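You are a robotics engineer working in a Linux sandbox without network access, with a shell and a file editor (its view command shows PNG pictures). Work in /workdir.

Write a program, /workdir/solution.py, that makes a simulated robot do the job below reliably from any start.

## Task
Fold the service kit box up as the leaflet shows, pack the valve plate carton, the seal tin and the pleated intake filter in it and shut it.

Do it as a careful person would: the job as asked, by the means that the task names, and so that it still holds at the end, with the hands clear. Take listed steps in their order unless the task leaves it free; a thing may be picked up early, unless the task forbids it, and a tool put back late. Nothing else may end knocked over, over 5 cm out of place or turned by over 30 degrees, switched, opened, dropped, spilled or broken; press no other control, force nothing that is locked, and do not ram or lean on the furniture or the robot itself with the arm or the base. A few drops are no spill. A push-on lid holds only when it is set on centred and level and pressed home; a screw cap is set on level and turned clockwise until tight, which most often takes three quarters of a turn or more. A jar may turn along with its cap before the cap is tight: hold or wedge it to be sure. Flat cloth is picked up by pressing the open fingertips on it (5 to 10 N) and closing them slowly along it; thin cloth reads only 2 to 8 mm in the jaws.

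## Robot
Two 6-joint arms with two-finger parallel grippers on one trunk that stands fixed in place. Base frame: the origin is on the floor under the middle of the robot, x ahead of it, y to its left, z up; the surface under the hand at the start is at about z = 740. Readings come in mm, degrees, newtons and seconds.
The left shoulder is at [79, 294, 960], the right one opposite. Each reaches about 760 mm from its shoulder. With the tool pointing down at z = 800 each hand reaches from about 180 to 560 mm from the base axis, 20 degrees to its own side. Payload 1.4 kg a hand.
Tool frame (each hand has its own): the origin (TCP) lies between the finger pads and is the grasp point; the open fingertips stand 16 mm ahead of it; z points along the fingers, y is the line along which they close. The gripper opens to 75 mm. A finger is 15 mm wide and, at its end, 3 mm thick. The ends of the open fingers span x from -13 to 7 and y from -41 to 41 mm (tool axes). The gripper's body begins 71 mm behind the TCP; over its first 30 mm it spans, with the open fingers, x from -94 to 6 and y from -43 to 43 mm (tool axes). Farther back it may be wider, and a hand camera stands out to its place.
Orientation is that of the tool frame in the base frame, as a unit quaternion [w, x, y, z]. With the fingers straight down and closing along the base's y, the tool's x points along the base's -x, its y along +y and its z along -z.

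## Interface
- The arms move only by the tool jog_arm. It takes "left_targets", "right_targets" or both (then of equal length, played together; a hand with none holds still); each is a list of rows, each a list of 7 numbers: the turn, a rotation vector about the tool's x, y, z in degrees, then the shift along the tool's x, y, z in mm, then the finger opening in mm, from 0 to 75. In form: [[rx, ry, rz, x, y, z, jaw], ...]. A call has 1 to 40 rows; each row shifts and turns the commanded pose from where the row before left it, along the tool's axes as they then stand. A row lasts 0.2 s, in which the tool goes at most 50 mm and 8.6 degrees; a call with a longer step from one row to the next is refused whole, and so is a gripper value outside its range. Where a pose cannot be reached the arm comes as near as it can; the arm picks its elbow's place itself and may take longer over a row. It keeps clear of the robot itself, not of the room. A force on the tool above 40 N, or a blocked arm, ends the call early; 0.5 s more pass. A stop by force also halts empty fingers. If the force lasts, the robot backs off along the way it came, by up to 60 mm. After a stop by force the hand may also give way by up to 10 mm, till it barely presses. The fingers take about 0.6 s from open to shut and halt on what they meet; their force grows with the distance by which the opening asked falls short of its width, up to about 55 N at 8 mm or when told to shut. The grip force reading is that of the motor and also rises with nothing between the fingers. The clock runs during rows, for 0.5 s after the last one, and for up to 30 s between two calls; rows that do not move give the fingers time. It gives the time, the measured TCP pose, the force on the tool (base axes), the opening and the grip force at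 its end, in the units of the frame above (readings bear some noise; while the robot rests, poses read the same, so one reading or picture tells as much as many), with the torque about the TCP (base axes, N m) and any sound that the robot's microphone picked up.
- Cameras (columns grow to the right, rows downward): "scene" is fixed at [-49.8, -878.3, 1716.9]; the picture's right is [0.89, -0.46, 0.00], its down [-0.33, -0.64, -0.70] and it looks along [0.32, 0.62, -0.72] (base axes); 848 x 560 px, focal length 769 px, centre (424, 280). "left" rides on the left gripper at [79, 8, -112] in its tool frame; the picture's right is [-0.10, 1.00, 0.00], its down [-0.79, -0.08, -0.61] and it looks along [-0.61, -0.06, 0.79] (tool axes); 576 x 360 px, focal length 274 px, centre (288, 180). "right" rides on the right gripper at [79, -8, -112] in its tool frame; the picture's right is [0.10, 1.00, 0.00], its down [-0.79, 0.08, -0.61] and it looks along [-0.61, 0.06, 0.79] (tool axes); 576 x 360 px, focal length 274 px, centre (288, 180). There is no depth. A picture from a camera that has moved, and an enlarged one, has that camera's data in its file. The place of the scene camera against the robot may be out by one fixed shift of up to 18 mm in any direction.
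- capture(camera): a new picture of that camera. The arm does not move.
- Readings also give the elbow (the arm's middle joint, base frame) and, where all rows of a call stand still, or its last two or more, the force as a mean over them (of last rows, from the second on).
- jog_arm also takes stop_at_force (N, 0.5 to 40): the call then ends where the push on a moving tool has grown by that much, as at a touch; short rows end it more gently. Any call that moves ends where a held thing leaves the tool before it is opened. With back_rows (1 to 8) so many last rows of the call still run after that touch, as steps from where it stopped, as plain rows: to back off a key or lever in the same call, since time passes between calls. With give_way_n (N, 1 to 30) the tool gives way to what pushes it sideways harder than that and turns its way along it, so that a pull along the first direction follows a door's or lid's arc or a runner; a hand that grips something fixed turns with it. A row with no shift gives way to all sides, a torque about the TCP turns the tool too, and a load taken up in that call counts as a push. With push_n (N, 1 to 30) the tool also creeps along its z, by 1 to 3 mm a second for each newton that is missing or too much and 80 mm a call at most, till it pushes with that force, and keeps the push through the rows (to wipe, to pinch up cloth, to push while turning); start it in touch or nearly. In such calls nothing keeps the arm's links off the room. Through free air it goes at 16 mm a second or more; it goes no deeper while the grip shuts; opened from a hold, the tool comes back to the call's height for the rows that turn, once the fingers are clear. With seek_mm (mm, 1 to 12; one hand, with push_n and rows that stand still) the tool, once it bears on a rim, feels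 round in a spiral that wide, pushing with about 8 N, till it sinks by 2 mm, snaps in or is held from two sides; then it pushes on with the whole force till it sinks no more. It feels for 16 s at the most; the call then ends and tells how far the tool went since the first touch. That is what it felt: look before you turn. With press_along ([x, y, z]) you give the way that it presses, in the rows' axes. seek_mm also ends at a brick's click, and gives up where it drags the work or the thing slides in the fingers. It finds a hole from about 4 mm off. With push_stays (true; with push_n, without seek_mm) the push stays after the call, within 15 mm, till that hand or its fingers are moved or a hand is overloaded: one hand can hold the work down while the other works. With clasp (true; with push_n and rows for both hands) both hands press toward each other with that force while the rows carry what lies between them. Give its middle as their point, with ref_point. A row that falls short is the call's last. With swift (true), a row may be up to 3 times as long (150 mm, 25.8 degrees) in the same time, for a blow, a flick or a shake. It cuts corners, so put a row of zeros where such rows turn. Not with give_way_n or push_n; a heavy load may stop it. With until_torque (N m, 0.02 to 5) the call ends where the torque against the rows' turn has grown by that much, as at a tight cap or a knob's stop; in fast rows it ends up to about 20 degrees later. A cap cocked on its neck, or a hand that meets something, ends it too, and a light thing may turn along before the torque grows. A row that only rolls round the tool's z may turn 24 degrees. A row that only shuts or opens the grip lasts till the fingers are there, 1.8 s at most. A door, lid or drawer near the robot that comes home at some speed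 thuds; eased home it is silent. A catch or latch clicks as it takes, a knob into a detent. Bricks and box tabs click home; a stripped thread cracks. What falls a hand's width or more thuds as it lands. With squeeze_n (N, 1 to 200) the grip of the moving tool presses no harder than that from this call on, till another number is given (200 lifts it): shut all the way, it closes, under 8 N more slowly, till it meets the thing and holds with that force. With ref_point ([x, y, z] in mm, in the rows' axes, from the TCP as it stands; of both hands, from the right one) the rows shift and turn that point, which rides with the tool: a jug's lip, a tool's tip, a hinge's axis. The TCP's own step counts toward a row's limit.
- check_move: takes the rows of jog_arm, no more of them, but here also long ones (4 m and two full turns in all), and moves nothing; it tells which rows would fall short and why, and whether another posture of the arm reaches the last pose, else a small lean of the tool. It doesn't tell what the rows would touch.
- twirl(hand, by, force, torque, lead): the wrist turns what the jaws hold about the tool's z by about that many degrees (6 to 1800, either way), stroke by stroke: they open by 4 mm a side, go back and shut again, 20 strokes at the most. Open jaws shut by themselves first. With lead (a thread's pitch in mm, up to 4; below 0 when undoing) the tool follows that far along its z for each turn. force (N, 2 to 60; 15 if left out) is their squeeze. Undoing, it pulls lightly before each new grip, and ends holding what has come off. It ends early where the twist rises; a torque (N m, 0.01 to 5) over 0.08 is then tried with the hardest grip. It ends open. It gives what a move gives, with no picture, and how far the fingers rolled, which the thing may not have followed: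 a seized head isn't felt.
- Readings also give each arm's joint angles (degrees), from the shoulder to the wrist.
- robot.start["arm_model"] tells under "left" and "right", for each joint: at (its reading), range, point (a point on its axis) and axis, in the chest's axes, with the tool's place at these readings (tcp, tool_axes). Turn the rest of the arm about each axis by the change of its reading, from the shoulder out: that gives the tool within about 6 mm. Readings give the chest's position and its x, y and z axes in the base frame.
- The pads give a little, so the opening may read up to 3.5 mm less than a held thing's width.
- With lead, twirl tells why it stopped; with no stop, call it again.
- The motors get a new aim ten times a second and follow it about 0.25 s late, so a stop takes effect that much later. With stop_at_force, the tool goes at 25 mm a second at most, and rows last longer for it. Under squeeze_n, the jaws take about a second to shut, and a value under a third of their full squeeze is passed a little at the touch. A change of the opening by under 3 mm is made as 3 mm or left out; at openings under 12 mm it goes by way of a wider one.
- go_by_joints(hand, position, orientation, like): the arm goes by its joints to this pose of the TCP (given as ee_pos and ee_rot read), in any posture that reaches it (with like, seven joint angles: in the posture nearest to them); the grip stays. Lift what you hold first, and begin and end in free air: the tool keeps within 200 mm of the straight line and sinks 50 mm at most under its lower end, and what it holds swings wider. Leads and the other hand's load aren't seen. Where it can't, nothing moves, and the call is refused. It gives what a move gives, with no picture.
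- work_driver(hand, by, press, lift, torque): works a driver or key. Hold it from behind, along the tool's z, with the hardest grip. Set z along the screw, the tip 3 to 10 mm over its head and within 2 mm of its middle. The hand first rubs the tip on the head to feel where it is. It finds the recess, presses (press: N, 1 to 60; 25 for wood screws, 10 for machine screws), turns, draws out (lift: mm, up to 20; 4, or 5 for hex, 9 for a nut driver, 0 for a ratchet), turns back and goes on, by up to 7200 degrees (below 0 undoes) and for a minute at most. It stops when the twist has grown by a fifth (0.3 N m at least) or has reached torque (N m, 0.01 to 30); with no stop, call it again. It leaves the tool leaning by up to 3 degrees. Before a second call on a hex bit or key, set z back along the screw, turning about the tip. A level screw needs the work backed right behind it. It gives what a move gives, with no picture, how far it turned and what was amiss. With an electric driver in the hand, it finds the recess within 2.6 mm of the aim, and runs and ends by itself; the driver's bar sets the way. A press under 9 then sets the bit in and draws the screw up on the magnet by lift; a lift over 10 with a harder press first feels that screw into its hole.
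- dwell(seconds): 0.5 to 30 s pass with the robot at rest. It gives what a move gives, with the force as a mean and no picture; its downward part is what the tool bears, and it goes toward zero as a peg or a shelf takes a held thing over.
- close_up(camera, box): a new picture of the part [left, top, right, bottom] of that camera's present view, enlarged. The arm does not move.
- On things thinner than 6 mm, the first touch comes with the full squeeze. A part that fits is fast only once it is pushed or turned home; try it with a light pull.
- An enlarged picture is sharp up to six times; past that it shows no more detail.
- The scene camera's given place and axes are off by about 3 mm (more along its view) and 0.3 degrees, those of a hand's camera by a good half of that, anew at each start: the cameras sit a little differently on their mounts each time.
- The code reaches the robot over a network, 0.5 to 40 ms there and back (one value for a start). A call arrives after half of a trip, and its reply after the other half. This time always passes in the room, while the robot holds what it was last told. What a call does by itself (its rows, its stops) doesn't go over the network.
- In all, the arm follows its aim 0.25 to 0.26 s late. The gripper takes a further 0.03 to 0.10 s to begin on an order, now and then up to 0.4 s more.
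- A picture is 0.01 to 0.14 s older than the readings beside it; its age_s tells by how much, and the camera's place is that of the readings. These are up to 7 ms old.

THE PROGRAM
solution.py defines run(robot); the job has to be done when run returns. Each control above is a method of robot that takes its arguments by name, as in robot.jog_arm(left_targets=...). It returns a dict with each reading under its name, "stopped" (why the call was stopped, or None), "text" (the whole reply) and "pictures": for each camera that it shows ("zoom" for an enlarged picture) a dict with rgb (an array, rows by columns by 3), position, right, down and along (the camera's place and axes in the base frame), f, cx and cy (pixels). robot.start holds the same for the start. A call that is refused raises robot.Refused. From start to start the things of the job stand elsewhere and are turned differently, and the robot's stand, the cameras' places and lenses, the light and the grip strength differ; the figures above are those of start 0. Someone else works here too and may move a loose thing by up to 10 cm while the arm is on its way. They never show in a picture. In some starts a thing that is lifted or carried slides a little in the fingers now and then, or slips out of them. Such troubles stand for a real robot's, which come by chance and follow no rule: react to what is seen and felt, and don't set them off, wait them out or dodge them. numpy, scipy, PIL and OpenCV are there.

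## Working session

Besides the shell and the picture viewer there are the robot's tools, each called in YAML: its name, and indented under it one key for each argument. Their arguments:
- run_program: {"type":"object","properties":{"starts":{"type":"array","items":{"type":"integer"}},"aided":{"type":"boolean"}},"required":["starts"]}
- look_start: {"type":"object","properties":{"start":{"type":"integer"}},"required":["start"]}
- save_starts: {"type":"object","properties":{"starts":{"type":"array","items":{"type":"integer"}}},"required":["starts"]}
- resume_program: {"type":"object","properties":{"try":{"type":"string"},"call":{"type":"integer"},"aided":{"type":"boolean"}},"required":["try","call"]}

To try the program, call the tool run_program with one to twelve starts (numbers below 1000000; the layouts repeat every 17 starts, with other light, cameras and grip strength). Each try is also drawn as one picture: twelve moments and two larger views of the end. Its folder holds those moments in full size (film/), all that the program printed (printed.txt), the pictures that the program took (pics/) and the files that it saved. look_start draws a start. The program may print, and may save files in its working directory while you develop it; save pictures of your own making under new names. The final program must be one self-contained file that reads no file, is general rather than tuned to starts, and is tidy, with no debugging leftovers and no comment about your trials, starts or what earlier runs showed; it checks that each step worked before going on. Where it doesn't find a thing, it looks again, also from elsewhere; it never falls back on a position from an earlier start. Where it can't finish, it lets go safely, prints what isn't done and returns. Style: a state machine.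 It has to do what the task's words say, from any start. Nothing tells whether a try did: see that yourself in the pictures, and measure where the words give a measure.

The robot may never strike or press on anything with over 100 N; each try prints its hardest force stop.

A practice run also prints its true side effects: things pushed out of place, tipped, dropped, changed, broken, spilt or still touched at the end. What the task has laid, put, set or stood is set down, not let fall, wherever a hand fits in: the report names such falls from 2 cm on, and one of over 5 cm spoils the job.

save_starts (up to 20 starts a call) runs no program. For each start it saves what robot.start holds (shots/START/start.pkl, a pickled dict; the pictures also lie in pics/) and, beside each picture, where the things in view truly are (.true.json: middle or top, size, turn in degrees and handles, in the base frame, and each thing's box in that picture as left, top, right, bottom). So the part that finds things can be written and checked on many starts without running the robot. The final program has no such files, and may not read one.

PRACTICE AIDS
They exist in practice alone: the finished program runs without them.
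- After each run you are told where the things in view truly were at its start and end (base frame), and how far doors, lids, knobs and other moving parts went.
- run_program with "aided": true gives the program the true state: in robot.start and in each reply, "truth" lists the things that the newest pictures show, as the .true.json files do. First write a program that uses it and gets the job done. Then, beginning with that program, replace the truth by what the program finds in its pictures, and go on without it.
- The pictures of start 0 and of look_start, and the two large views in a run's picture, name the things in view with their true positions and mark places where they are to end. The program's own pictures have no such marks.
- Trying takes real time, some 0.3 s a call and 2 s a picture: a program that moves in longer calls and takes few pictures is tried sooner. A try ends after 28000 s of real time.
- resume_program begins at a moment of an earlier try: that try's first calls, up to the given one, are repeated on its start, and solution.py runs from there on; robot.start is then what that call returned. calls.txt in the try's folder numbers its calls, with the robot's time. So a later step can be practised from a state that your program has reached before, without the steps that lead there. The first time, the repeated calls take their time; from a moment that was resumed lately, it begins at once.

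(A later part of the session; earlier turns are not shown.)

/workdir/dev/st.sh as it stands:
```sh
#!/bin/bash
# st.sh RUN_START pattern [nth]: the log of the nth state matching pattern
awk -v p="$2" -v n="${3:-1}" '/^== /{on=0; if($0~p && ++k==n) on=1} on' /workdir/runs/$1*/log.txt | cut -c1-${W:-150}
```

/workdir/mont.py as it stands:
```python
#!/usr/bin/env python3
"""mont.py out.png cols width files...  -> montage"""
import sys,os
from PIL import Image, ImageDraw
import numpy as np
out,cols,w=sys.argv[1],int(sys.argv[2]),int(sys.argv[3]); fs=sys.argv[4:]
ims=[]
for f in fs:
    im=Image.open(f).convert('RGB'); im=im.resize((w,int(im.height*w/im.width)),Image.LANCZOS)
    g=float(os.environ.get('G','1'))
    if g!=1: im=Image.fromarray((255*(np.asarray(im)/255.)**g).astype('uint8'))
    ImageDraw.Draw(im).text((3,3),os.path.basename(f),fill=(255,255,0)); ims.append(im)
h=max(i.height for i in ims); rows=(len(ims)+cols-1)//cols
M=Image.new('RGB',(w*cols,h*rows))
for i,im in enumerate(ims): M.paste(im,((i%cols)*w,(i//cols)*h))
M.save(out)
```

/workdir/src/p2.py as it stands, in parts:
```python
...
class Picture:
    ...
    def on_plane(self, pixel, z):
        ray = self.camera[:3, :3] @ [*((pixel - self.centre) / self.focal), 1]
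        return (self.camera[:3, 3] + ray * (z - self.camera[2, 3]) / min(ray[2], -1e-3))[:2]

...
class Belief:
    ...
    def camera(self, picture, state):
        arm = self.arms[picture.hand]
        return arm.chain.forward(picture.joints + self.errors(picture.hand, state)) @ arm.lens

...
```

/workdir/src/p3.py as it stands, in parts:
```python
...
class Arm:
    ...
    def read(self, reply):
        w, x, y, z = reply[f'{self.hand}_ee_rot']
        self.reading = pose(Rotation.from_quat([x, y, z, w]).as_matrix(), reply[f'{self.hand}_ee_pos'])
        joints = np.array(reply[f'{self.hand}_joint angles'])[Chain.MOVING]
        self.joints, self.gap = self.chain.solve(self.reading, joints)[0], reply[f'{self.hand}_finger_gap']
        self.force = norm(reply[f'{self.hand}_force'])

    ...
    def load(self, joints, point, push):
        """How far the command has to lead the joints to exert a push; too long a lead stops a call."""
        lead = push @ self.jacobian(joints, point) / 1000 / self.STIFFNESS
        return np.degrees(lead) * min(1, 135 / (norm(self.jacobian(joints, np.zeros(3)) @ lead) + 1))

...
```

```bash
cd /workdir && for r in runs/112_start12[0-9] runs/108_start4[3-9] runs/108_start50; do echo $(basename $r); W=170 dev/st.sh $(basename $r) shut 1 | grep "tuck:" | sed -n '2,12p' | grep "f\[" | head -n 5 | awk '{ $2=""; print}' | sed 's/g4[0-9] r\[/R[/; s/ g58//' | cut -c1-135 | grep -v "| *$"; done; for n in 3 4 5 6; do W=170 dev/st.sh 112_start127 shut $n | grep "tuck:\|look" | awk '{ $2=""; print}' | grep "| .\|look"; echo; done
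```

```text
112_start120
555  l[9,-50,94] e[1,3,3] f[0,3,0] R[1,69,38] e[1,-2,1] f[0,-5,-4] | lid=59 flap=103
557  l[9,-49,92] e[1,4,1] f[0,3,-1] g46 | flap=105
558  l[8,-53,63] e[0,2,3] f[0,3,-2] R[2,71,34] e[2,0,-3] f[0,-5,-4] | back=86 lid=82
559  l[6,-68,61] e[-2,11,-1] f[0,0,-2] R[3,71,34] e[3,0,-3] f[0,-2,-4] | back=88 flap=94
112_start121
566  l[8,-49,92] e[0,4,1] f[0,3,0] R[0,70,38] e[0,-1,1] f[0,-5,-4] | lid=58 flap=106 be-=90
568  l[8,-53,64] e[0,2,4] f[0,3,-2] R[1,72,34] e[1,1,-3] f[0,-5,-4] | back=86 lid=81
569  l[6,-71,56] e[-2,8,-6] f[0,0,-2] R[2,71,34] e[2,0,-3] f[0,-2,-4] | back=90 lid=84 flap=95
570  l[8,-74,47] e[0,1,-4] f[0,0,-8] g45 | lid=93 flap=87
112_start122
532  l[6,-54,91] e[-2,-1,0] f[0,3,0] R[-1,69,34] e[-1,-2,-3] f[0,-5,-4] | flap=96
534  l[6,-51,91] e[-2,2,0] f[0,4,-1] g45 | flap=103
535  l[6,-52,65] e[-2,3,5] f[0,4,-2] R[-1,70,32] e[-1,-1,-5] f[0,-5,-4] | back=86 lid=81 flap=106
536  l[6,-71,59] e[-2,8,-3] f[0,0,-2] R[-1,71,31] e[-1,0,-6] f[0,-2,-4] | back=88 lid=84 flap=94
112_start123
112_start124
545  l[9,-53,92] e[1,0,1] f[0,3,0] R[0,70,37] e[0,-1,-0] f[0,-5,-4] | flap=97
546  l[9,-52,91] e[1,1,0] f[0,4,-0] g46 | flap=101
547  l[8,-54,63] e[0,1,3] f[0,4,-2] R[0,71,34] e[0,0,-3] f[0,-5,-4] | back=86 lid=81
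548  l[5,-67,61] e[-3,12,-1] f[0,0,-2] R[1,71,33] e[1,0,-4] f[0,-2,-4] | back=90 flap=96
549  l[6,-70,53] e[-2,5,2] f[0,0,-8] g45 | back=88 lid=91 flap=88
112_start125
530  l[7,-53,92] e[-1,0,1] f[0,3,0] R[0,71,35] e[0,0,-2] f[0,-5,-4] | flap=94
532  l[7,-51,64] e[-1,4,4] f[0,4,-2] R[0,72,32] e[0,1,-5] f[0,-5,-4] | back=86 lid=80 flap=103 be-=89
533  l[6,-70,60] e[-2,9,-2] f[0,0,-2] R[1,73,31] e[1,2,-6] f[0,-2,-4] | lid=84 flap=93
534  l[8,-73,45] e[0,2,-6] f[0,0,-8] g45 | back=88 lid=94 flap=85
112_start126
601  l[8,-55,93] e[0,-2,1] f[0,3,0] R[1,69,32] e[1,-2,-5] f[0,-5,-4] | flap=91
602  l[8,-53,92] e[0,0,1] f[0,4,-1] g45 | flap=95
603  l[8,-52,64] e[0,3,4] f[0,4,-2] R[2,71,30] e[2,0,-7] f[0,-5,-4] | back=86 lid=80 flap=102
604  l[6,-72,57] e[-2,7,-5] f[0,0,-2] R[2,71,29] e[2,0,-8] f[0,-2,-4] | back=89 lid=83 flap=94
605  l[7,-75,45] e[-1,0,-6] f[0,0,-8] g45 | lid=95 flap=84
112_start127
559  l[7,-57,93] e[-1,-4,1] f[0,3,0] R[2,70,31] e[2,-1,-6] f[0,-5,-4] | lid=65 flap=81
560  l[7,-55,91] e[-1,-2,0] f[0,4,-1] g45 | flap=85
562  l[7,-55,71] e[-1,0,11] f[0,4,-2] R[2,72,32] e[2,1,-5] f[0,-5,-4] | back=86 lid=77 flap=91
112_start128
542  l[10,-52,89] e[2,1,-2] f[0,3,0] R[0,71,37] e[0,0,0] f[0,-5,-4] | flap=102 be+=90 be-=90
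545  l[9,-52,65] e[1,3,5] f[0,3,-2] R[0,72,34] e[0,1,-3] f[0,-5,-4] | back=86 lid=80 flap=105
546  l[9,-75,54] e[1,4,-8] f[0,0,-2] R[0,71,33] e[0,0,-4] f[0,-2,-4] | back=90 lid=85 flap=94
112_start129
535  l[9,-50,94] e[1,3,3] f[0,3,0] R[1,70,39] e[1,-1,2] f[0,-5,-4] | lid=59 flap=100
537  l[9,-50,89] e[1,3,-2] f[0,3,-1] g46 | lid=61 flap=105
538  l[9,-51,65] e[1,4,5] f[0,3,-2] R[1,72,35] e[1,1,-2] f[0,-5,-4] | back=86 lid=80 flap=109
539  l[6,-69,58] e[-2,10,-4] f[0,0,-2] R[2,71,34] e[2,0,-3] f[0,-2,-4] | back=90 flap=96
108_start43
560  l[9,-50,92] e[1,3,1] f[0,3,0] R[0,71,36] e[0,0,-1] f[0,-5,-4] | flap=103
562  l[9,-55,62] e[1,0,2] f[0,3,-2] R[0,71,34] e[0,0,-3] f[0,-5,-4] | back=86 lid=83 flap=97
563  l[6,-71,58] e[-2,8,-4] f[0,0,-2] R[0,72,33] e[0,1,-4] f[0,-2,-4] | flap=93
564  l[7,-73,46] e[-1,2,-5] f[0,0,-8] g45 | lid=95 flap=84
108_start44
526  l[8,-52,91] e[0,1,-0] f[0,3,0] R[1,70,36] e[1,-1,-1] f[0,-5,-4] | flap=98
528  l[8,-56,61] e[0,-1,1] f[0,3,-2] R[1,71,33] e[1,0,-4] f[0,-5,-4] | back=86 lid=83 flap=95
529  l[6,-71,59] e[-2,8,-3] f[0,0,-2] R[1,72,33] e[1,1,-4] f[0,-2,-4] | flap=92
530  l[8,-73,45] e[0,2,-6] f[0,0,-8] g45 | lid=95 flap=84
108_start46
540  l[7,-50,93] e[-1,3,2] f[0,3,0] R[1,69,36] e[1,-2,-1] f[0,-5,-4] | flap=103 be+=90 be-=90
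542  l[7,-52,63] e[-1,3,3] f[0,3,-2] R[1,70,33] e[1,-1,-4] f[0,-5,-4] | back=86 lid=82 flap=107
543  l[5,-69,59] e[-3,10,-3] f[0,0,-2] R[1,70,33] e[1,-1,-4] f[0,-2,-4] | back=90 flap=96
544  l[7,-70,52] e[-1,5,1] f[0,0,-8] g45 | lid=91 flap=89
108_start47
573  r[-7,-56,90] e[1,-3,-1] f[0,3,0] g46 l[1,71,38] e[1,0,1] f[0,-5,-4] | flap=95
574  r[-7,-54,91] e[1,-1,-0] f[0,4,-0] g46 | back=89 flap=98
575  r[-7,-52,91] e[1,1,-0] f[0,4,-0] g46 | flap=101
576  r[-7,-50,69] e[1,5,9] f[0,4,-2] g45 l[1,72,35] e[1,1,-2] f[0,-5,-4] | back=86 lid=78 flap=113
577  r[-6,-70,58] e[2,9,-4] f[0,0,-2] g45 l[0,71,35] e[0,0,-2] f[0,-2,-4] | back=90 lid=81 flap=96
108_start48
545  l[7,-51,94] e[-1,2,3] f[0,3,0] R[-1,70,35] e[-1,-1,-2] f[0,-5,-4] | flap=99
546  l[7,-50,93] e[-1,3,2] f[0,4,-1] g45 | flap=102
547  l[7,-53,62] e[-1,2,2] f[0,4,-2] R[-1,71,33] e[-1,0,-4] f[0,-5,-4] | back=86 lid=83
548  l[5,-71,58] e[-3,8,-4] f[0,0,-2] R[0,71,32] e[0,0,-5] f[0,-2,-4] | back=90 flap=96
549  l[7,-74,46] e[-1,1,-5] f[0,0,-8] g45 | lid=93 flap=87
108_start49
532  l[10,-53,92] e[2,0,1] f[0,3,0] R[-1,70,36] e[-1,-1,-1] f[0,-5,-4] | flap=98
533  l[10,-52,92] e[2,1,1] f[0,4,-0] g45 | flap=101
534  l[9,-56,60] e[1,-1,-0] f[0,4,-2] R[-1,71,33] e[-1,0,-4] f[0,-5,-4] | back=86 lid=84 flap=95
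535  l[6,-70,60] e[-2,9,-2] f[0,0,-2] R[-1,72,33] e[-1,1,-4] f[0,-2,-4] | flap=92
536  l[8,-72,51] e[0,3,-0] f[0,0,-8] g45 | lid=92 flap=87
108_start50
539  l[7,-53,93] e[-1,1,2] f[0,3,0] R[0,71,33] e[0,0,-4] f[0,-5,-4] | flap=97
541  l[7,-53,63] e[-1,2,3] f[0,4,-2] R[0,72,31] e[0,1,-6] f[0,-5,-4] | back=86 lid=81 flap=102
542  l[6,-72,59] e[-2,7,-3] f[0,0,-2] R[0,72,31] e[0,1,-6] f[0,-2,-4] | back=88 lid=84 flap=94
543  l[8,-74,46] e[0,1,-5] f[0,0,-8] g45 | lid=95 flap=85
look  l 103/0 box-9,3,1 flap=87(89) wing+=92(100)
look  r 183/0 box-9,3,1 flap=86(90) wing+=92(100)
620  l[8,-56,94] e[0,-3,3] f[0,3,0] g46 r[4,71,29] e[4,0,-8] f[0,-5,-4] g58 | flap=68
623  l[9,-61,63] e[1,-6,3] f[0,4,-2] g46 r[4,71,29] e[4,0,-8] f[0,-5,-4] g58 | lid=85 flap=54
624  l[8,-77,56] e[0,2,-6] f[0,0,-2] g46 r[4,72,29] e[4,1,-8] f[0,-2,-4] g58 | back=90 flap=45
625  l[8,-74,53] e[0,1,2] f[0,0,-8] g45 | back=87 lid=90 flap=15
627  l[6,-87,137] e[-2,3,-3] g46 | back=80 lid=60 flap=35
look  l 288/1 box-9,5,1 back=51(50) lid=51(52) flap=88(40) wing+=92(100)

look  l FAILED 26/109 box-9,5,1 flap=88(40) wing+=92(100)
look  l 149/2 box-9,3,1 flap=42(40) wing+=92(100)
look  r 100/6 box-9,3,0 wing+=92(100)
652  l[6,-37,93] e[-2,16,2] f[0,3,0] g45 r[3,71,29] e[3,0,-8] f[0,-5,-4] g58 | back=86 lid=75
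654  l[7,-44,91] e[-1,9,0] f[0,0,1] g45 | back=88
655  l[9,-58,61] e[1,-3,1] f[0,0,-2] g45 r[3,65,29] e[3,-6,-8] f[0,-5,-4] g58 | back=90 lid=86 flap=34 box=411,-11,741,179 carton=377,-17,752,0 tin=447,-41,753,
656  l[7,-67,61] e[-1,12,-1] f[0,0,-2] g45 r[4,70,27] e[4,-1,-10] f[0,-2,-4] g58 | flap=30
659  l[5,-86,137] e[-3,4,-3] g45 | back=80 lid=60 flap=35
look  l 271/5 box-8,5,0 back=52(80) lid=50(52) flap=88(38) wing+=92(100)

look  l FAILED 53/82 box-8,5,0 back=52(80) flap=88(38) wing+=92(100)
look  l 162/3 box-8,3,0 back=51(80) flap=41(38) wing+=92(100)
look  r 97/2 box-8,4,0 wing+=92(100)
682  l[7,-37,94] e[-1,16,3] f[0,3,0] g45 r[5,72,29] e[5,1,-8] f[0,-5,-4] g58 | back=86 lid=74
684  l[7,-43,91] e[-1,10,0] f[0,0,-0] g45 | back=88
685  l[9,-56,61] e[1,-1,1] f[0,0,-2] g45 r[4,65,30] e[4,-6,-7] f[0,-5,-4] g58 | back=90 lid=86 flap=36 box=411,-4,741,179 carton=377,-11,752,0 tin=448,-35,753,0
686  l[7,-72,60] e[-1,7,-2] f[0,0,-2] g45 r[3,70,29] e[3,-1,-8] f[0,-2,-4] g58 | flap=32
687  l[6,-78,53] e[-2,-3,2] f[0,0,-8] g45 | back=87 lid=90 flap=14
689  l[5,-87,138] e[-3,3,-2] g45 | back=80 lid=60 flap=33
look  l 268/4 box-8,4,0 back=51(80) lid=52(53) flap=88(36) wing+=92(100)

look  l FAILED 55/57 box-8,4,0 back=51(80) flap=88(36) wing+=92(100)
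look  l 171/0 box-8,3,0 back=51(80) flap=39(36) wing+=92(100)
look  r 101/5 box-8,3,0 wing+=92(100)
712  l[6,-35,97] e[-2,18,6] f[0,3,0] g45 r[1,71,29] e[1,0,-8] f[0,-5,-4] g58 | lid=69
715  l[10,-58,60] e[2,-3,0] f[0,0,-2] g45 r[3,65,29] e[3,-6,-8] f[0,-5,-4] g58 | lid=86 flap=33 box=411,2,741,180 carton=377,-5,752,0 tin=448,-30,753,0 filter=4
716  l[7,-72,59] e[-1,7,-3] f[0,0,-2] g45 r[4,70,27] e[4,-1,-10] f[0,-2,-4] g58 | flap=30
717  l[6,-79,53] e[-2,-4,2] f[0,0,-8] g45 | back=87 lid=91 flap=11
719  l[6,-88,138] e[-2,2,-2] g45 | back=81 lid=60 flap=30
look  l 279/8 box-7,5,1 back=53(80) lid=49(54) flap=88(32) wing+=92(99)
```

```bash
cd /workdir && grep "^==\|TROUBLE\|TEXT" runs/112_start126/log.txt | sed -n '15,26p' | cut -c1-150; W=200 dev/st.sh 112_start126 "fold wing-" 1 | head -n 24; grep -n "spot" dev/tail.py | head; ls runs/112_start126/film; grep -h "TEXT" runs/112_start12[24568]/log.txt | cut -c1-140 | grep -v "held thing"
```

```text
== 249 t=467 roll
  TEXT 282 heard: click, click
== 284 t=514 drag side- right
== 293 t=531 pry wing+ right
  TEXT 303 stopped in row 1 (right hand): the force on the tool passed its limit at 40 N 
  TEXT 305 stopped in row 1 (right hand): the force on the tool passed its limit at 40 N 
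== 315 t=564 pry wing- right
== 336 t=591 pry flap right
== 356 t=619 fold wing+ right
== 399 t=680 fold wing- right
  TEXT 403 the right forearm leant on something, up to 8 N
  TEXT 404 the right forearm leant on something, up to 11 N
== 399 t=680 fold wing- right
 400 fold:1509 r[-124,213,69] e[3,1,1] g36 |
  look 401 r 170/0 box9,-2,-0 top=88(81) inner=90(98)
 402 stroke:1536 r[-130,211,28] e[1,-1,2] g36 |
  TEXT 403 the right forearm leant on something, up to 8 N
 403 stroke:1537 r[-135,211,24] e[-6,-1,17] g36 |
  TEXT 404 the right forearm leant on something, up to 11 N
  TEXT 405 the right forearm leant on something, up to 9 N
  TEXT 406 the right forearm leant on something, up to 12 N stopped in row 2 (right hand): the arm was blocked (forearm on something outside)
TROUBLE 406 stopped in row 2 (right hand): the arm was blocked (forearm on something outside); the commanded pose is now the measured one
  TEXT 407 the right forearm leant on something, up to 5 N
 407 withdraw:1288 r[-129,209,14] e[7,0,0] g55 |
 408 park:1058 r[110,352,165] e[6,-4,-5] g75 |
 410 park:1058 l[101,-405,176] e[-4,-1,6] g75 |
 412 survey:1117 l[141,-255,254] e[1,-1,4] g75 r[141,205,250] e[1,-1,-0] g75 |
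 415 survey:1117 l[35,-256,247] e[0,-2,-3] g75 r[35,206,250] e[1,0,0] g75 |
  look 417 l 259/0 box11,0,0 top=90(81) inner=90(98)
  look 417 r 374/0 box9,-2,-0 top=90(81) inner=90(98)
  look 417 l 147/0 box10,-1,0 top=90(81) inner=90(98)
  look 417 r 218/0 box10,-2,0 top=90(81) inner=90(98)
45:                arm=s.arms[h]; p=apply(arm.tool(arm.joints),arm.point); o+=f' {h[0]}[{I(apply(inverse(B),p))}] e[{I((p-arm.way().spot)@B[:3,:3])}]'+(f' f[{I(arm.push@B[:3,:3])}]'+(f'F{arm.force:.0f}' if norm(arm.push)>9 else '') if arm.push.any() else '')+f' g{arm.gap:.0f}'
00_0s.png
01_45s.png
02_73s.png
03_112s.png
04_180s.png
05_260s.png
06_331s.png
07_460s.png
08_632s.png
09_821s.png
10_914s.png
11_1031s.png
  TEXT 144 left hand out of reach, : row 5 (row 5: the arm would meet the other arm; short by 11.0 mm and 2.0 degrees)
  TEXT 271 heard: click, click
  TEXT 291 stopped in row 1 (right hand): the force on the tool passed its limit at 40 N 
  TEXT 293 stopped in row 1 (right hand): the force on the tool passed its limit at 40 N 
  TEXT 254 heard: click, click
  TEXT 276 stopped in row 1 (right hand): the force on the tool passed its limit at 40 N 
  TEXT 314 stopped in row 1 (right hand): the force on the tool passed its limit at 40 N 
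  TEXT 315 stopped in row 9 (right hand): the force on the tool passed its limit at 40 N 
  TEXT 317 stopped in row 1 (right hand): the force on the tool passed its limit at 40 N 
  TEXT 261 heard: click, click
  TEXT 283 stopped in row 1 (right hand): the force on the tool passed its limit at 40 N 
  TEXT 284 stopped in row 9 (right hand): the force on the tool passed its limit at 40 N 
  TEXT 285 stopped in row 9 (right hand): the force on the tool passed its limit at 40 N 
  TEXT 282 heard: click, click
  TEXT 303 stopped in row 1 (right hand): the force on the tool passed its limit at 40 N 
  TEXT 305 stopped in row 1 (right hand): the force on the tool passed its limit at 40 N 
  TEXT 403 the right forearm leant on something, up to 8 N
  TEXT 404 the right forearm leant on something, up to 11 N
  TEXT 405 the right forearm leant on something, up to 9 N
  TEXT 406 the right forearm leant on something, up to 12 N stopped in row 2 (right hand): the arm was blocked (forearm on something outside
  TEXT 407 the right forearm leant on something, up to 5 N
  TEXT 272 heard: click, click
  TEXT 289 stopped in row 1 (right hand): the force on the tool passed its limit at 40 N 
  TEXT 290 stopped in row 9 (right hand): the force on the tool passed its limit at 40 N 
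```

```bash
cd /workdir && grep -l "leant on" runs/1*/log.txt runs/09*/log.txt; grep -h "leant on" runs/10*/log.txt | head; grep "box=" runs/112_start126/log.txt | sed 's/.*box=/box=/' | cut -c1-24 | tail -n 14 | tr '\n' ' '; W=200 dev/st.sh 112_start126 "fold wing-" 2 | head -n 14; W=200 dev/st.sh 112_start126 "drag side-" 2; ls runs/112_start126/pics | awk -F_ '$1>425 && $1<470' | grep png | tr '\n' ' '; grep -h "leaflet" shots/*/pics/*scene*.true.json -A6 | head -n 0; python - <<'E'
import json,glob
seen={}
for f in sorted(glob.glob('/workdir/shots/*/pics/*scene*.true.json')):
    s=int(f.split('/')[3]); j=json.load(open(f))
    L=j if isinstance(j,list) else j.get('things',j)
    for t in L:
        if 'leaflet' in str(t.get('name','')): seen.setdefault(s%17,{k:v for k,v in t.items() if k not in('box','name')})
for k in sorted(seen): print(k,seen[k])
E
```

```text
runs/112_start126/log.txt
runs/098_start7/log.txt
box=358,-12,784,174 box=354,-31,744,175 box=354,-30,749,175 box=354,-31,742,175 box=356,-31,746,175 box=387,-22,748,180 box=387,-22,742,180 box=386,-26,741,180 box=386,-35,750,180 box=384,-45,766,180 box=385,-57,782,180 box=385,-70,796,180 box=385,-89,808,180 box=392,-25,742,180 == 417 t=706 fold wing- right
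 418 park:1058 l[101,-407,172] e[-4,-2,2] g75 |
 419 fold:1509 r[-128,213,68] e[-1,1,-0] g36 |
 420 hold:1090 l[1,153,78] e[1,1,3] g0 |
  look 421 l 99/0 box9,-2,0 top=90(81) inner=90(98)
 422 hold:1091 l[-2,155,28] e[-2,3,4] g0 |
 426 hold:1093 l[3,151,4] e[3,-1,1] f[0,1,-6] g0 |
 427 hold:1094 l[4,149,1] e[4,-3,-2] f[0,5,-20]F25 g0 |
 428 fold:1509 r[-130,212,68] e[-2,1,0] g36 |
  look 429 r 148/0 box8,-3,-0 top=90(81) inner=90(98)
 430 stroke:1536 r[-127,213,21] e[4,1,-6] g36 |
 431 stroke:1537 r[-128,213,8] e[1,1,2] g36 |
 433 stroke:1540 r[-118,211,3] e[3,-1,-3] f[5,0,-1] g36 | wing-=12
 434 stroke:1544 r[-112,211,17] e[3,-1,-2] f[6,0,2] g36 | wing-=31
426_right.png 444_right.png 446_right.png 459_left.png 460_right.png 462_left.png 463_right.png 467_left.png 
```

View /workdir/runs/112_start126/film/08_632s.png

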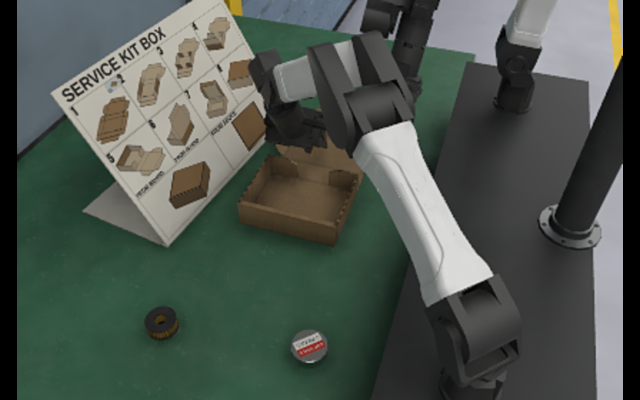

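```bash
cd /workdir && grep -B6 -A3 "leant on" runs/098_start7/log.txt | cut -c1-170 | head -n 40; W=200 dev/st.sh 112_start126 "fold wing+" 1 | head -n 12; python - <<'E'
import json,glob
seen={}
for f in sorted(glob.glob('/workdir/shots/*/pics/*.true.json')):
    s=int(f.split('/')[3]); j=json.load(open(f))
    txt=json.dumps(j)
    i=txt.find('leaflet')
    if i>0: seen.setdefault(s%17,txt[i:i+130])
for k in sorted(seen): print(k,seen[k])
E
python mont.py /tmp/m.png 2 576 runs/112_start126/pics/426_right.png runs/112_start126/pics/444_right.png runs/112_start126/pics/446_right.png runs/112_start126/pics/462_left.png
```

```text
 461 stroke:1503 r[83,211,70] e[0,-1,0] g36 | wing+=101
  look 462 r 200/0 box8,-1,-1 wing+=106(101)
== 462 t=754 fold wing- right
 463 fold:1454 r[-128,212,73] e[-1,0,5] g36 |
  look 464 r 212/0 box8,-2,-1
 465 stroke:1481 r[-132,211,27] e[-1,-1,1] g36 |
  TEXT 466 the right forearm leant on something, up to 6 N
 466 stroke:1482 r[-133,211,19] e[-4,-1,12] g35 |
  TEXT 467 the right forearm leant on something, up to 8 N
  TEXT 468 the right forearm leant on something, up to 8 N
  TEXT 469 the right forearm leant on something, up to 8 N
  TEXT 470 the right forearm leant on something, up to 10 N
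 470 stroke:1485 r[-119,210,4] e[2,-2,-2] f[5,0,-1] g36 |
 471 stroke:1489 r[-113,209,17] e[2,-3,-2] f[6,0,2] g36 | wing-=33
 472 stroke:1489 r[-107,209,24] e[1,-3,-3] f[6,0,1] g36 | wing-=47
== 356 t=619 fold wing+ right
 357 fold:1509 r[127,212,70] e[-1,0,2] g36 |
 358 hold:1090 l[0,151,72] e[0,-1,-3] g0 |
  look 360 l 81/0 box10,-2,-0 top=90(81) inner=90(98) flap=14(14) wing-=15(14)
 361 hold:1091 l[-1,154,26] e[-1,2,2] g0 |
 365 hold:1093 l[1,153,4] e[1,1,1] f[0,1,-6] g0 |
 366 hold:1094 l[2,151,1] e[2,-1,-2] f[0,5,-20]F24 g0 |
 367 fold:1509 r[127,211,70] e[0,0,2] g36 |
  look 368 r 224/0 box10,-1,0 top=89(81) inner=90(98)
 369 stroke:1536 r[136,212,22] e[5,0,-4] g36 |
 370 stroke:1537 r[134,212,5] e[5,0,-1] g36 | wing+=11
 374 stroke:1540 r[120,213,7] e[-1,1,0] f[-5,0,-1] g36 |
```

View /tmp/m.png

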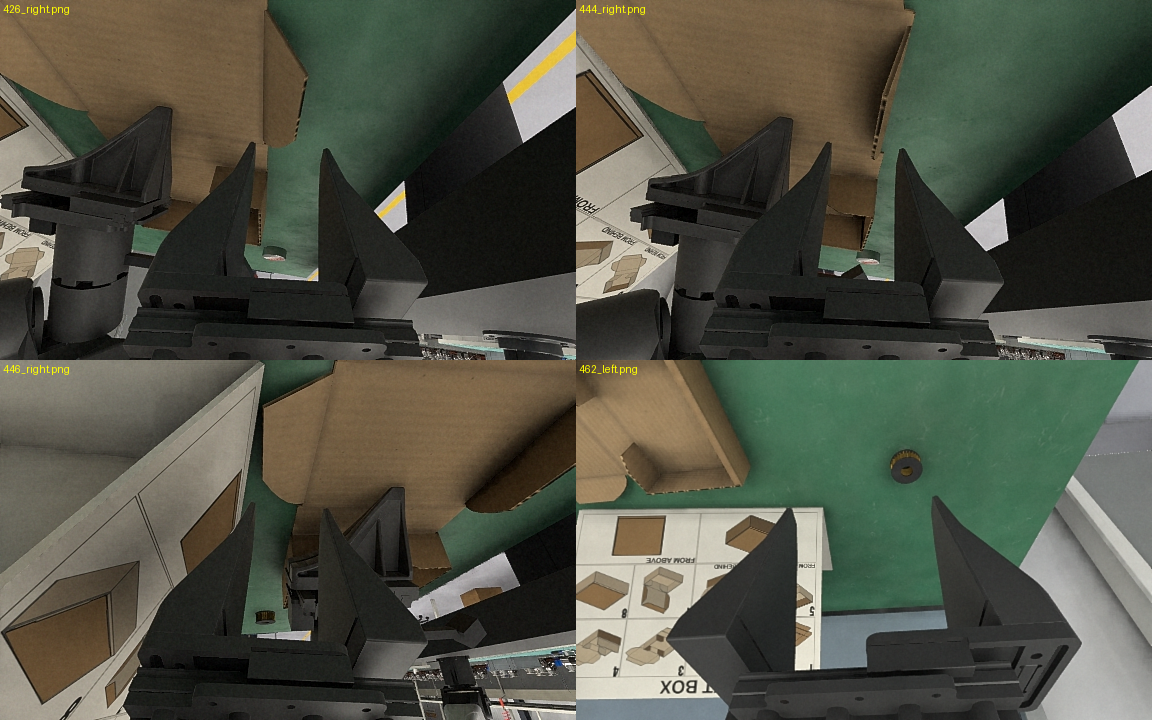

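```bash
cd /workdir; python - <<'E'
import json,numpy as np
from PIL import Image
g={};exec(open('src/p1.py').read()+open('src/p2.py').read(),g)
def P(f):
    j=json.load(open(f+'.json')); j['rgb']=np.array(Image.open(f+'.png').convert('RGB')); return g['Picture'](f.split('_')[-1],j)
p=P('runs/112_start126/pics/446_right'); print(p.camera[:3,3])
for px in [(263,2),(250,120),(232,160)]: print(p.on_plane(np.array(px,float),740))
q=P('runs/112_start126/pics/462_left'); print(q.camera[:3,3])
for px in [(2,148),(120,148),(246,148)]: print(q.on_plane(np.array(px,float),740))
E
grep -rl "leaflet" runs/11[0-2]*/ runs/098_start7 shots start0 2>/dev/null | head; grep -h -o "leaflet[^}]*}" -r runs/112_start126 runs/098_start7 shots/109 2>/dev/null | sort | uniq -c | head -n 5; ls runs/112_start126
```

```text
[ 511.5 -355.1  894.4]
[ 501.16707921 -274.40763337]
[ 511.99011731 -182.87030485]
[ 532.08819541 -126.01199137]
[ 253.5  242.  1102. ]
[ 492.79179079 -250.51393137]
[517.59383194 -60.64008348]
[544.80524058 147.67885416]
calls.txt
film
film.png
log.txt
looks.pkl
pics
printed.txt
snaps.pkl
solution.py
```

```bash
cd /workdir && sed -n '/^class Belief/,$p' src/p2.py; cat dev/tail.py
```

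```text
class Belief:
    """A Kalman filter over the box's place, its crease angles and the joints' reading errors.

    The state has 12 numbers for each arm (fixed errors, then those that change with the posture),
    the box's x, y and yaw, and the angles.
    """

    FIXED = np.array([1.5, 2.5, 3, 3.5, 2, 4])
    CHANGING = np.array([0.25, 0.3, 0.4, 0.6, 0.3, 0.6])
    PLACE, ANGLES = slice(24, 27), slice(27, None)
    CHAINS = [{'front': (0, 90), 'top': (0, 90), 'inner': (0, 105)}, {'back': (0, 96), 'lid': (0, 96)},
              *({name: (0, 120)} for name in CREASES[5:])]

    def __init__(self, arms):
        self.arms, self.found, self.calibrated = arms, False, set()
        self.doubts = {}  # by the first crease of a chain: the limits of angles that may be far off
        spread = np.r_[self.FIXED, self.CHANGING, self.FIXED, self.CHANGING, 300, 300, 90,
                       np.full(len(CREASES), 0.3)]
        self.state, self.covariance = np.zeros(len(spread)), np.diag(spread ** 2)
        self.state[self.PLACE] = 400, 0, 0

    @property
    def place(self):
        return self.state[self.PLACE].copy()

    @property
    def box(self):
        return on_table(*self.place)

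    @property
    def angles(self):
        return dict(zip(CREASES, self.state[self.ANGLES]))

    def doubt(self, limits):
        self.doubts[next(iter(limits))] = limits

    def expect(self, angles, spread, sure=False):
        """Replace what is known of these creases' angles."""
        for name, angle in angles.items():
            if sure:
                self.doubts.pop(name, None)
            i = self.ANGLES.start + CREASES.index(name)
            self.covariance[i] = self.covariance[:, i] = 0
            self.state[i], self.covariance[i, i] = angle, spread ** 2

    def disturb(self, shift, swing, place=None):
        """The box may have moved by about this much, from where it was or from a new place."""
        self.covariance[self.PLACE, self.PLACE] += np.diag([shift, shift, swing]) ** 2
        if place is not None:
            self.state[self.PLACE] = *place[:2], self.place[2] + wrap(place[2] - self.place[2])

    def errors(self, hand, state):
        return state[12 * HANDS.index(hand):][:12].reshape(2, 6).sum(0)

    def camera(self, picture, state):
        arm = self.arms[picture.hand]
        return arm.chain.forward(picture.joints + self.errors(picture.hand, state)) @ arm.lens

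    def view(self, picture, state):
        view = inverse(self.camera(picture, state)) @ on_table(*state[self.PLACE])
        return view, dict(zip(CREASES, state[self.ANGLES]))

    def advance(self, picture):
        """Let what may have changed since the last picture grow less certain."""
        arm = self.arms[picture.hand]
        picture.joints = arm.chain.solve(picture.read @ inverse(arm.mount), arm.joints)[0]
        moved, arm.last_seen = picture.joints - arm.last_seen, picture.joints
        kept = np.exp(-abs(moved) / 25 - norm(moved) / 60)
        i = np.arange(6) + 6 + 12 * HANDS.index(picture.hand)
        self.state[i] *= kept
        self.covariance[i] *= kept[:, None]
        self.covariance[:, i] *= kept
        self.covariance[i, i] += (1 - kept ** 2) * self.CHANGING ** 2
        creep = np.where(self.state[self.ANGLES] > 5, 1.5, 0.4)
        self.covariance[self.ANGLES, self.ANGLES] += np.diag(creep ** 2)
        self.disturb(1, 0.3)

    def residuals(self, picture, state, panels, places, targets, normals):
        """How far the outline points are from their edges, and how that goes with the state."""
        view, angles = self.view(picture, state)
        frames = np.array([view @ frame for frame in panel_frames(angles).values()])
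        points = np.einsum('nij,nj->ni', frames[panels, :3], at_height(places, 1))
        pull = np.c_[normals, -(normals * points[:, :2]).sum(1) / points[:, 2]]
        pull *= picture.focal / points[:, 2:]
        jacobian = np.zeros((len(points), len(state)))
        first, back = 12 * HANDS.index(picture.hand), inverse(view)
        for i in [*range(first, first + 6), 24, 25, 26]:
            nudged = self.view(picture, state + 0.01 * np.eye(len(state))[i])[0] @ back
            jacobian[:, i] = ((apply(nudged, points) - points) * pull).sum(1) / 0.01
        jacobian[:, first + 6:first + 12] = jacobian[:, first:first + 6]
        for i, name in enumerate(CREASES):
            _, point, axis, _ = PANELS[name]
            lever = points - apply(frames[i + 1], [*point, CARD / 2])
            motion = np.cross(frames[i + 1, :3, :2] @ np.radians(axis), lever)
            jacobian[:, self.ANGLES.start + i] = (motion * pull).sum(1) * MOVES_WITH[panels, i]
        return ((picture.project(points) - targets) * normals).sum(1), jacobian

    def fit(self, picture, state, reaches):
        """Draw the model's outline onto the picture's edges, from this state on."""
        prior = information = np.linalg.inv(self.covariance)
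        for reach in (*reaches, 6, 4, 3):
            panels, places, pixels, normals = picture.outline(*self.view(picture, state))
            if len(panels) < 10:
                break
            offsets, found = picture.edges_near(pixels, normals, reach)
            edges = [a[found] for a in (panels, places, pixels + offsets[:, None] * normals, normals)]
            scale = max(0.6, reach / 5)
            for _ in range(3):
                misses, jacobian = self.residuals(picture, state, *edges)
                weighted = jacobian.T / (1 + (misses / scale) ** 2) / (3 * scale) ** 2
                information = weighted @ jacobian + prior
                pull = weighted @ misses + prior @ (state - self.state)
                state = state - np.linalg.solve(information, pull)
        right, wrong = picture.agreement(*self.view(picture, state))
        return Fit(state, np.linalg.inv(information), right, wrong)

    def refit(self, picture, fit, doubts):
        """Search the angles in doubt and fit again."""
        for doubt in doubts:
            state = fit.state.copy()
            self.expect(picture.best_angles(*self.view(picture, state), doubt), 6)
            for i in (self.ANGLES.start + CREASES.index(name) for name in doubt):
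                state[i] = self.state[i]
            fit = self.fit(picture, state, (10,))
        return fit

    def update(self, picture, wide=False):
        """Take in a picture; a wide view may also correct any angle. Returns whether the box shows."""
        self.advance(picture)
        picture.camera = self.camera(picture, self.state)
        before, best = (self.state.copy(), self.covariance.copy()), None
        for start in self.starting_points(picture):
            fit = self.refit(picture, self.fit(picture, *start), self.doubts.values())
            self.state = before[0].copy()
            if not best or fit.merit > best.merit + 10:
                best = fit
            if best.sure and self.found:
                break
        if wide and self.found and not best.sure and best.right.sum() > 40:
            wrong = dict(zip(PANELS, best.wrong))
            best = self.refit(picture, best, [c for c in self.CHAINS if sum(map(wrong.get, c)) > 4])
        if not best.sure or not self.found and best.right.sum() < 80:
            self.state, self.covariance = before
            return False
        self.state, self.covariance, self.found = best.state, best.covariance, True
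        right = dict(zip(PANELS, best.right))
        self.doubts = {first: doubt for first, doubt in self.doubts.items()
                       if sum(right[name] for name in carried_by(first)) < 8}
        self.calibrated.add(picture.hand)
        self.arms[picture.hand].errors = self.errors(picture.hand, self.state)
        picture.camera = self.camera(picture, self.state)
        return True

    def starting_points(self, picture):
        """States to fit from: the expected one, then those with the box where a search finds it."""
        if self.found:
            yield self.state.copy(), (10,)
            yield self.state.copy(), (30, 18, 10)
        window = (140, 32) if self.found else (300, 180)
        guesses = picture.box_guesses(self.place, self.angles, *window)
        if picture.hand in self.calibrated:
            self.disturb(60, 20)
        for guess in guesses:
            state = self.state.copy()
            state[self.PLACE] = guess
            yield state, (30, 18, 10)


class Fit:
    """A state fitted to a picture, with the outline points for and against it by panel."""

    def __init__(self, state, covariance, right, wrong):
        self.state, self.covariance, self.right, self.wrong = state, covariance, right, wrong
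        self.merit = right.sum() - 2 * wrong.sum()
        self.sure = right.sum() >= 25 and wrong.sum() < 0.18 * right.sum()
# ---- development tail: logs to files, snapshots, resume
import sys, pickle, glob, traceback, time
RESUME=None; STOP=None; HOOK=None; EXTRA=None
TRUE={'front':'front wall','top':'wall top','inner':'inner wall','back':'back wall','lid':'lid','flap':'lid flap','side+':'right side','side-':'left side','front ear+':'right front ear','front ear-':'left front ear','back ear+':'right back ear','back ear-':'left back ear','wing+':'right lid wing','wing-':'left lid wing'}
LONG={'carton':'valve plate carton','tin':'seal tin','filter':'pleated intake filter'}
class Dev:
    n=0; truth={}; shown={}; job=None; log=None; snaps={}; looks={}; clock=0; states=0; troubles=[]; moves=[]
def out(*a): print(*a,file=Dev.log,flush=True)
def I(v): return ','.join(f'{x:.0f}' for x in v).replace('-0,','0,')
def brief(n): return n.replace('front ear','fe').replace('back ear','be')
def tang(): return {k:Dev.truth[n]['now'] for k,n in TRUE.items() if n in Dev.truth}
def changes():
    o=''; now={k:np.array([v]) for k,v in tang().items()}
    for k,n in {'box':'service kit box',**LONG}.items():
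        t=Dev.truth.get(n)
        if t: now[k]=np.array([*t['centre'],t['yaw']%360 if k=='box' else t['tilt']])
        if abs(v-Dev.shown.get(k,0)).max()>(2.5 if len(v)>1 else 1.9): Dev.shown[k]=v; o+=f' {brief(k)}={I(v)}'
    return o
class Proxy:
    def __init__(s,robot): s.r=robot; s.start=robot.start; s.Refused=robot.Refused; s.take(robot.start)
    def take(s,r):
        for t in r.get('truth',[]): Dev.truth[t['name'].replace('service kit box ','')]=t
        Dev.clock=r.get('clock',Dev.clock)
    def __getattr__(s,name):
        def f(**k):
            r=getattr(s.r,name)(**k); Dev.n+=1; s.take(r)
            odd=[l for l in r['text'].split('\n') if l and name in('jog_arm','dwell','go_by_joints') and not re.match(r'(left|right)(_| joints allow)|chest|clock|stops so',l)]
            if odd: out('  TEXT',Dev.n,*[re.sub(r'approached as far as the arm can|; the commanded pose is now the measured one|\(the readings.*?\)','',l) for l in odd])
            return r
        return f
def caller():
    f=sys._getframe(2); names=[]
    while f:
        if f.f_code.co_name in vars(Job) or f.f_code.co_name in('hold','park','survey'): names.append(f'{f.f_code.co_name}:{f.f_lineno}')
        f=f.f_back
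    return names[0] if names else '?'
def logged(name):
    real=getattr(Rig,name)
    def f(s,first,*a,**k):
        try: return real(s,first,*a,**k)
        finally:
            B=Dev.job.belief.box; o=f' {Dev.n} {caller()}'+('' if name=='move' else ' '+name)
            for h in (first if name=='move' else [first] if name!='wait' else []):
                arm=s.arms[h]; p=apply(arm.tool(arm.joints),arm.point); o+=f' {h[0]}[{I(apply(inverse(B),p))}] e[{I((p-arm.way().spot)@B[:3,:3])}]'+(f' f[{I(arm.push@B[:3,:3])}]'+(f'F{arm.force:.0f}' if norm(arm.push)>9 else '') if arm.push.any() else '')+f' g{arm.gap:.0f}'
                if not arm.push.any() and abs(arm.sent-arm.joints).max()>4: o+=f' lag[{I(arm.sent-arm.joints)}]'
            out(o+' |'+changes())
            if HOOK: HOOK(Dev.job,o)
    setattr(Rig,name,f)
for _n in('move','grip','wait'): logged(_n)
def _update(s,picture,wide=False,real=Belief.update):
    arm=s.arms[picture.hand]; doubted=[n for d in s.doubts.values() for n in d]; t0=time.time()
    Dev.looks[Dev.n,picture.hand]=copy.deepcopy(dict(belief={k:v for k,v in vars(s).items() if k!='arms'},arm={k:v for k,v in vars(arm).items() if k!='chain'},true=tang()))
    ok=real(s,picture,wide); r,w=picture.agreement(*s.view(picture,s.state)); t=Dev.truth.get('service kit box'); T=tang()
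    o=f"  look {Dev.n} {picture.hand[0]} {'' if ok else 'FAILED '}{r.sum()}/{w.sum()}"+(f" box{I(np.r_[s.place[:2]-t['centre'][:2],wrap(s.place[2]-t['yaw'])])}" if t else f' at {I(s.place)}')
    o+=''.join(f' {brief(n)}={v:.0f}'+(f'({T[n]:.0f})' if n in T else '') for n,v in s.angles.items() if n in doubted or abs(v-T.get(n,v))>6)
    out(o+(f' {time.time()-t0:.0f}s' if time.time()-t0>2 else '')); return ok
Belief.update=_update
def zoom(job,p,half=100):
    c=Dev.scene; d=apply(job.belief.box,p)-c['position']; z=d@c['along']; u=np.array([c['cx']+c['f']*(d@c['right'])/z,c['cy']+c['f']*(d@c['down'])/z]); k=min(half*c['f']/norm(d),270)
    x=np.clip(u[0],k*1.5,848-k*1.5); y=np.clip(u[1],k,560-k); job.rig.call('close_up',camera='scene',box=[int(b) for b in (x-k*1.5,y-k,x+k*1.5,y+k)])
def snapshot(job):
    Dev.snaps[Dev.n]=pickle.dumps(dict(job={k:({h:tuple(d) if isinstance(d,tuple) else d for h,d in v.items()} if k=='doing' else v) for k,v in vars(job).items() if k not in('rig','arms','belief','put_back')},belief={k:v for k,v in vars(job.belief).items() if k!='arms'},
        arms={h:{k:v for k,v in vars(a).items() if k!='chain'} for h,a in job.arms.items()},chains={h:vars(a.chain) for h,a in job.arms.items()},scene=Dev.scene,clicks=job.rig.clicks))
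def _next(s,real=Job.next_state):
    with contextlib.suppress(Exception): snapshot(s)
    state=real(s); name=state and ' '.join(map(str,[state[0].__name__,*state[1:]])); Dev.states+=1
    out(f'== {Dev.n} t={Dev.clock:.0f} {name}'+(f' items {[(k,I(v)) for k,v in s.items.items()]}' if state and state[0].__name__ in('move_aside','pack') else ''))
    if STOP and state and STOP(s,name): return None
    return state
Job.next_state=_next
def _recover(s,real=Job.recover):
    out('TROUBLE',Dev.n,sys.exc_info()[1]); Dev.troubles.append(1); real(s)
Job.recover=_recover
def run(robot):
    Dev.log=open('log.txt','w'); robot=Proxy(robot)
    if RESUME:
        best=None
        for f in sorted(f for r in RESUME.split(',') for f in glob.glob(f'/workdir/runs/{r}*/snaps.pkl')):
            S=pickle.load(open(f,'rb'))
            for k,v in S.items():
                A=pickle.loads(v)['arms']; e=sum(norm(A[h]['reading'][:3,3]-robot.start[h+'_ee_pos']) for h in HANDS)
                if not best or e<best[0]-1e-6: best=e,f,S,k
        snaps=best[2]; Dev.n=best[3]; d=pickle.loads(snaps[Dev.n]); Dev.scene=d['scene']; out('RESUME',best[1],Dev.n,round(best[0],2))
        job=Job.__new__(Job); job.rig=Rig.__new__(Rig); job.rig.robot=robot; job.arms=job.rig.arms={}; job.put_back=None; job.failures=collections.Counter(); d['job']['packed']=d['job']['packed'] or {}; job.rig.clicks=d.get('clicks',0); d['job'].pop('seated',0)
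        for h in HANDS:
            a=job.arms[h]=Arm.__new__(Arm); a.lost=False; a.force=0; vars(a).update(d['arms'][h]); a.chain=Chain.__new__(Chain); vars(a.chain).update(d['chains'][h])
        job.belief=Belief(job.arms); vars(job.belief).update(d['belief']); vars(job).update(d['job']); Dev.snaps={k:v for k,v in snaps.items() if k<=Dev.n}
    else:
        job=Job(robot); Dev.scene={k:v for k,v in robot.start['pictures']['scene'].items() if k!='rgb'}
    Dev.job=job
    if hasattr(type(robot.r),'bind'): robot.r.bind(job)
    try:
        if EXTRA: EXTRA(job)
        else: job.run()
    except Exception: traceback.print_exc(file=sys.stdout); traceback.print_exc(file=Dev.log)
    try: snapshot(job); pickle.dump(Dev.snaps,open('snaps.pkl','wb')); pickle.dump(Dev.looks,open('looks.pkl','wb'))
    except Exception as e: print('dev:',e)
    out('END',Dev.n,Dev.clock,{brief(k):round(v) for k,v in tang().items()}); print('end: calls',Dev.n,'clock',Dev.clock,'states',Dev.states)
```

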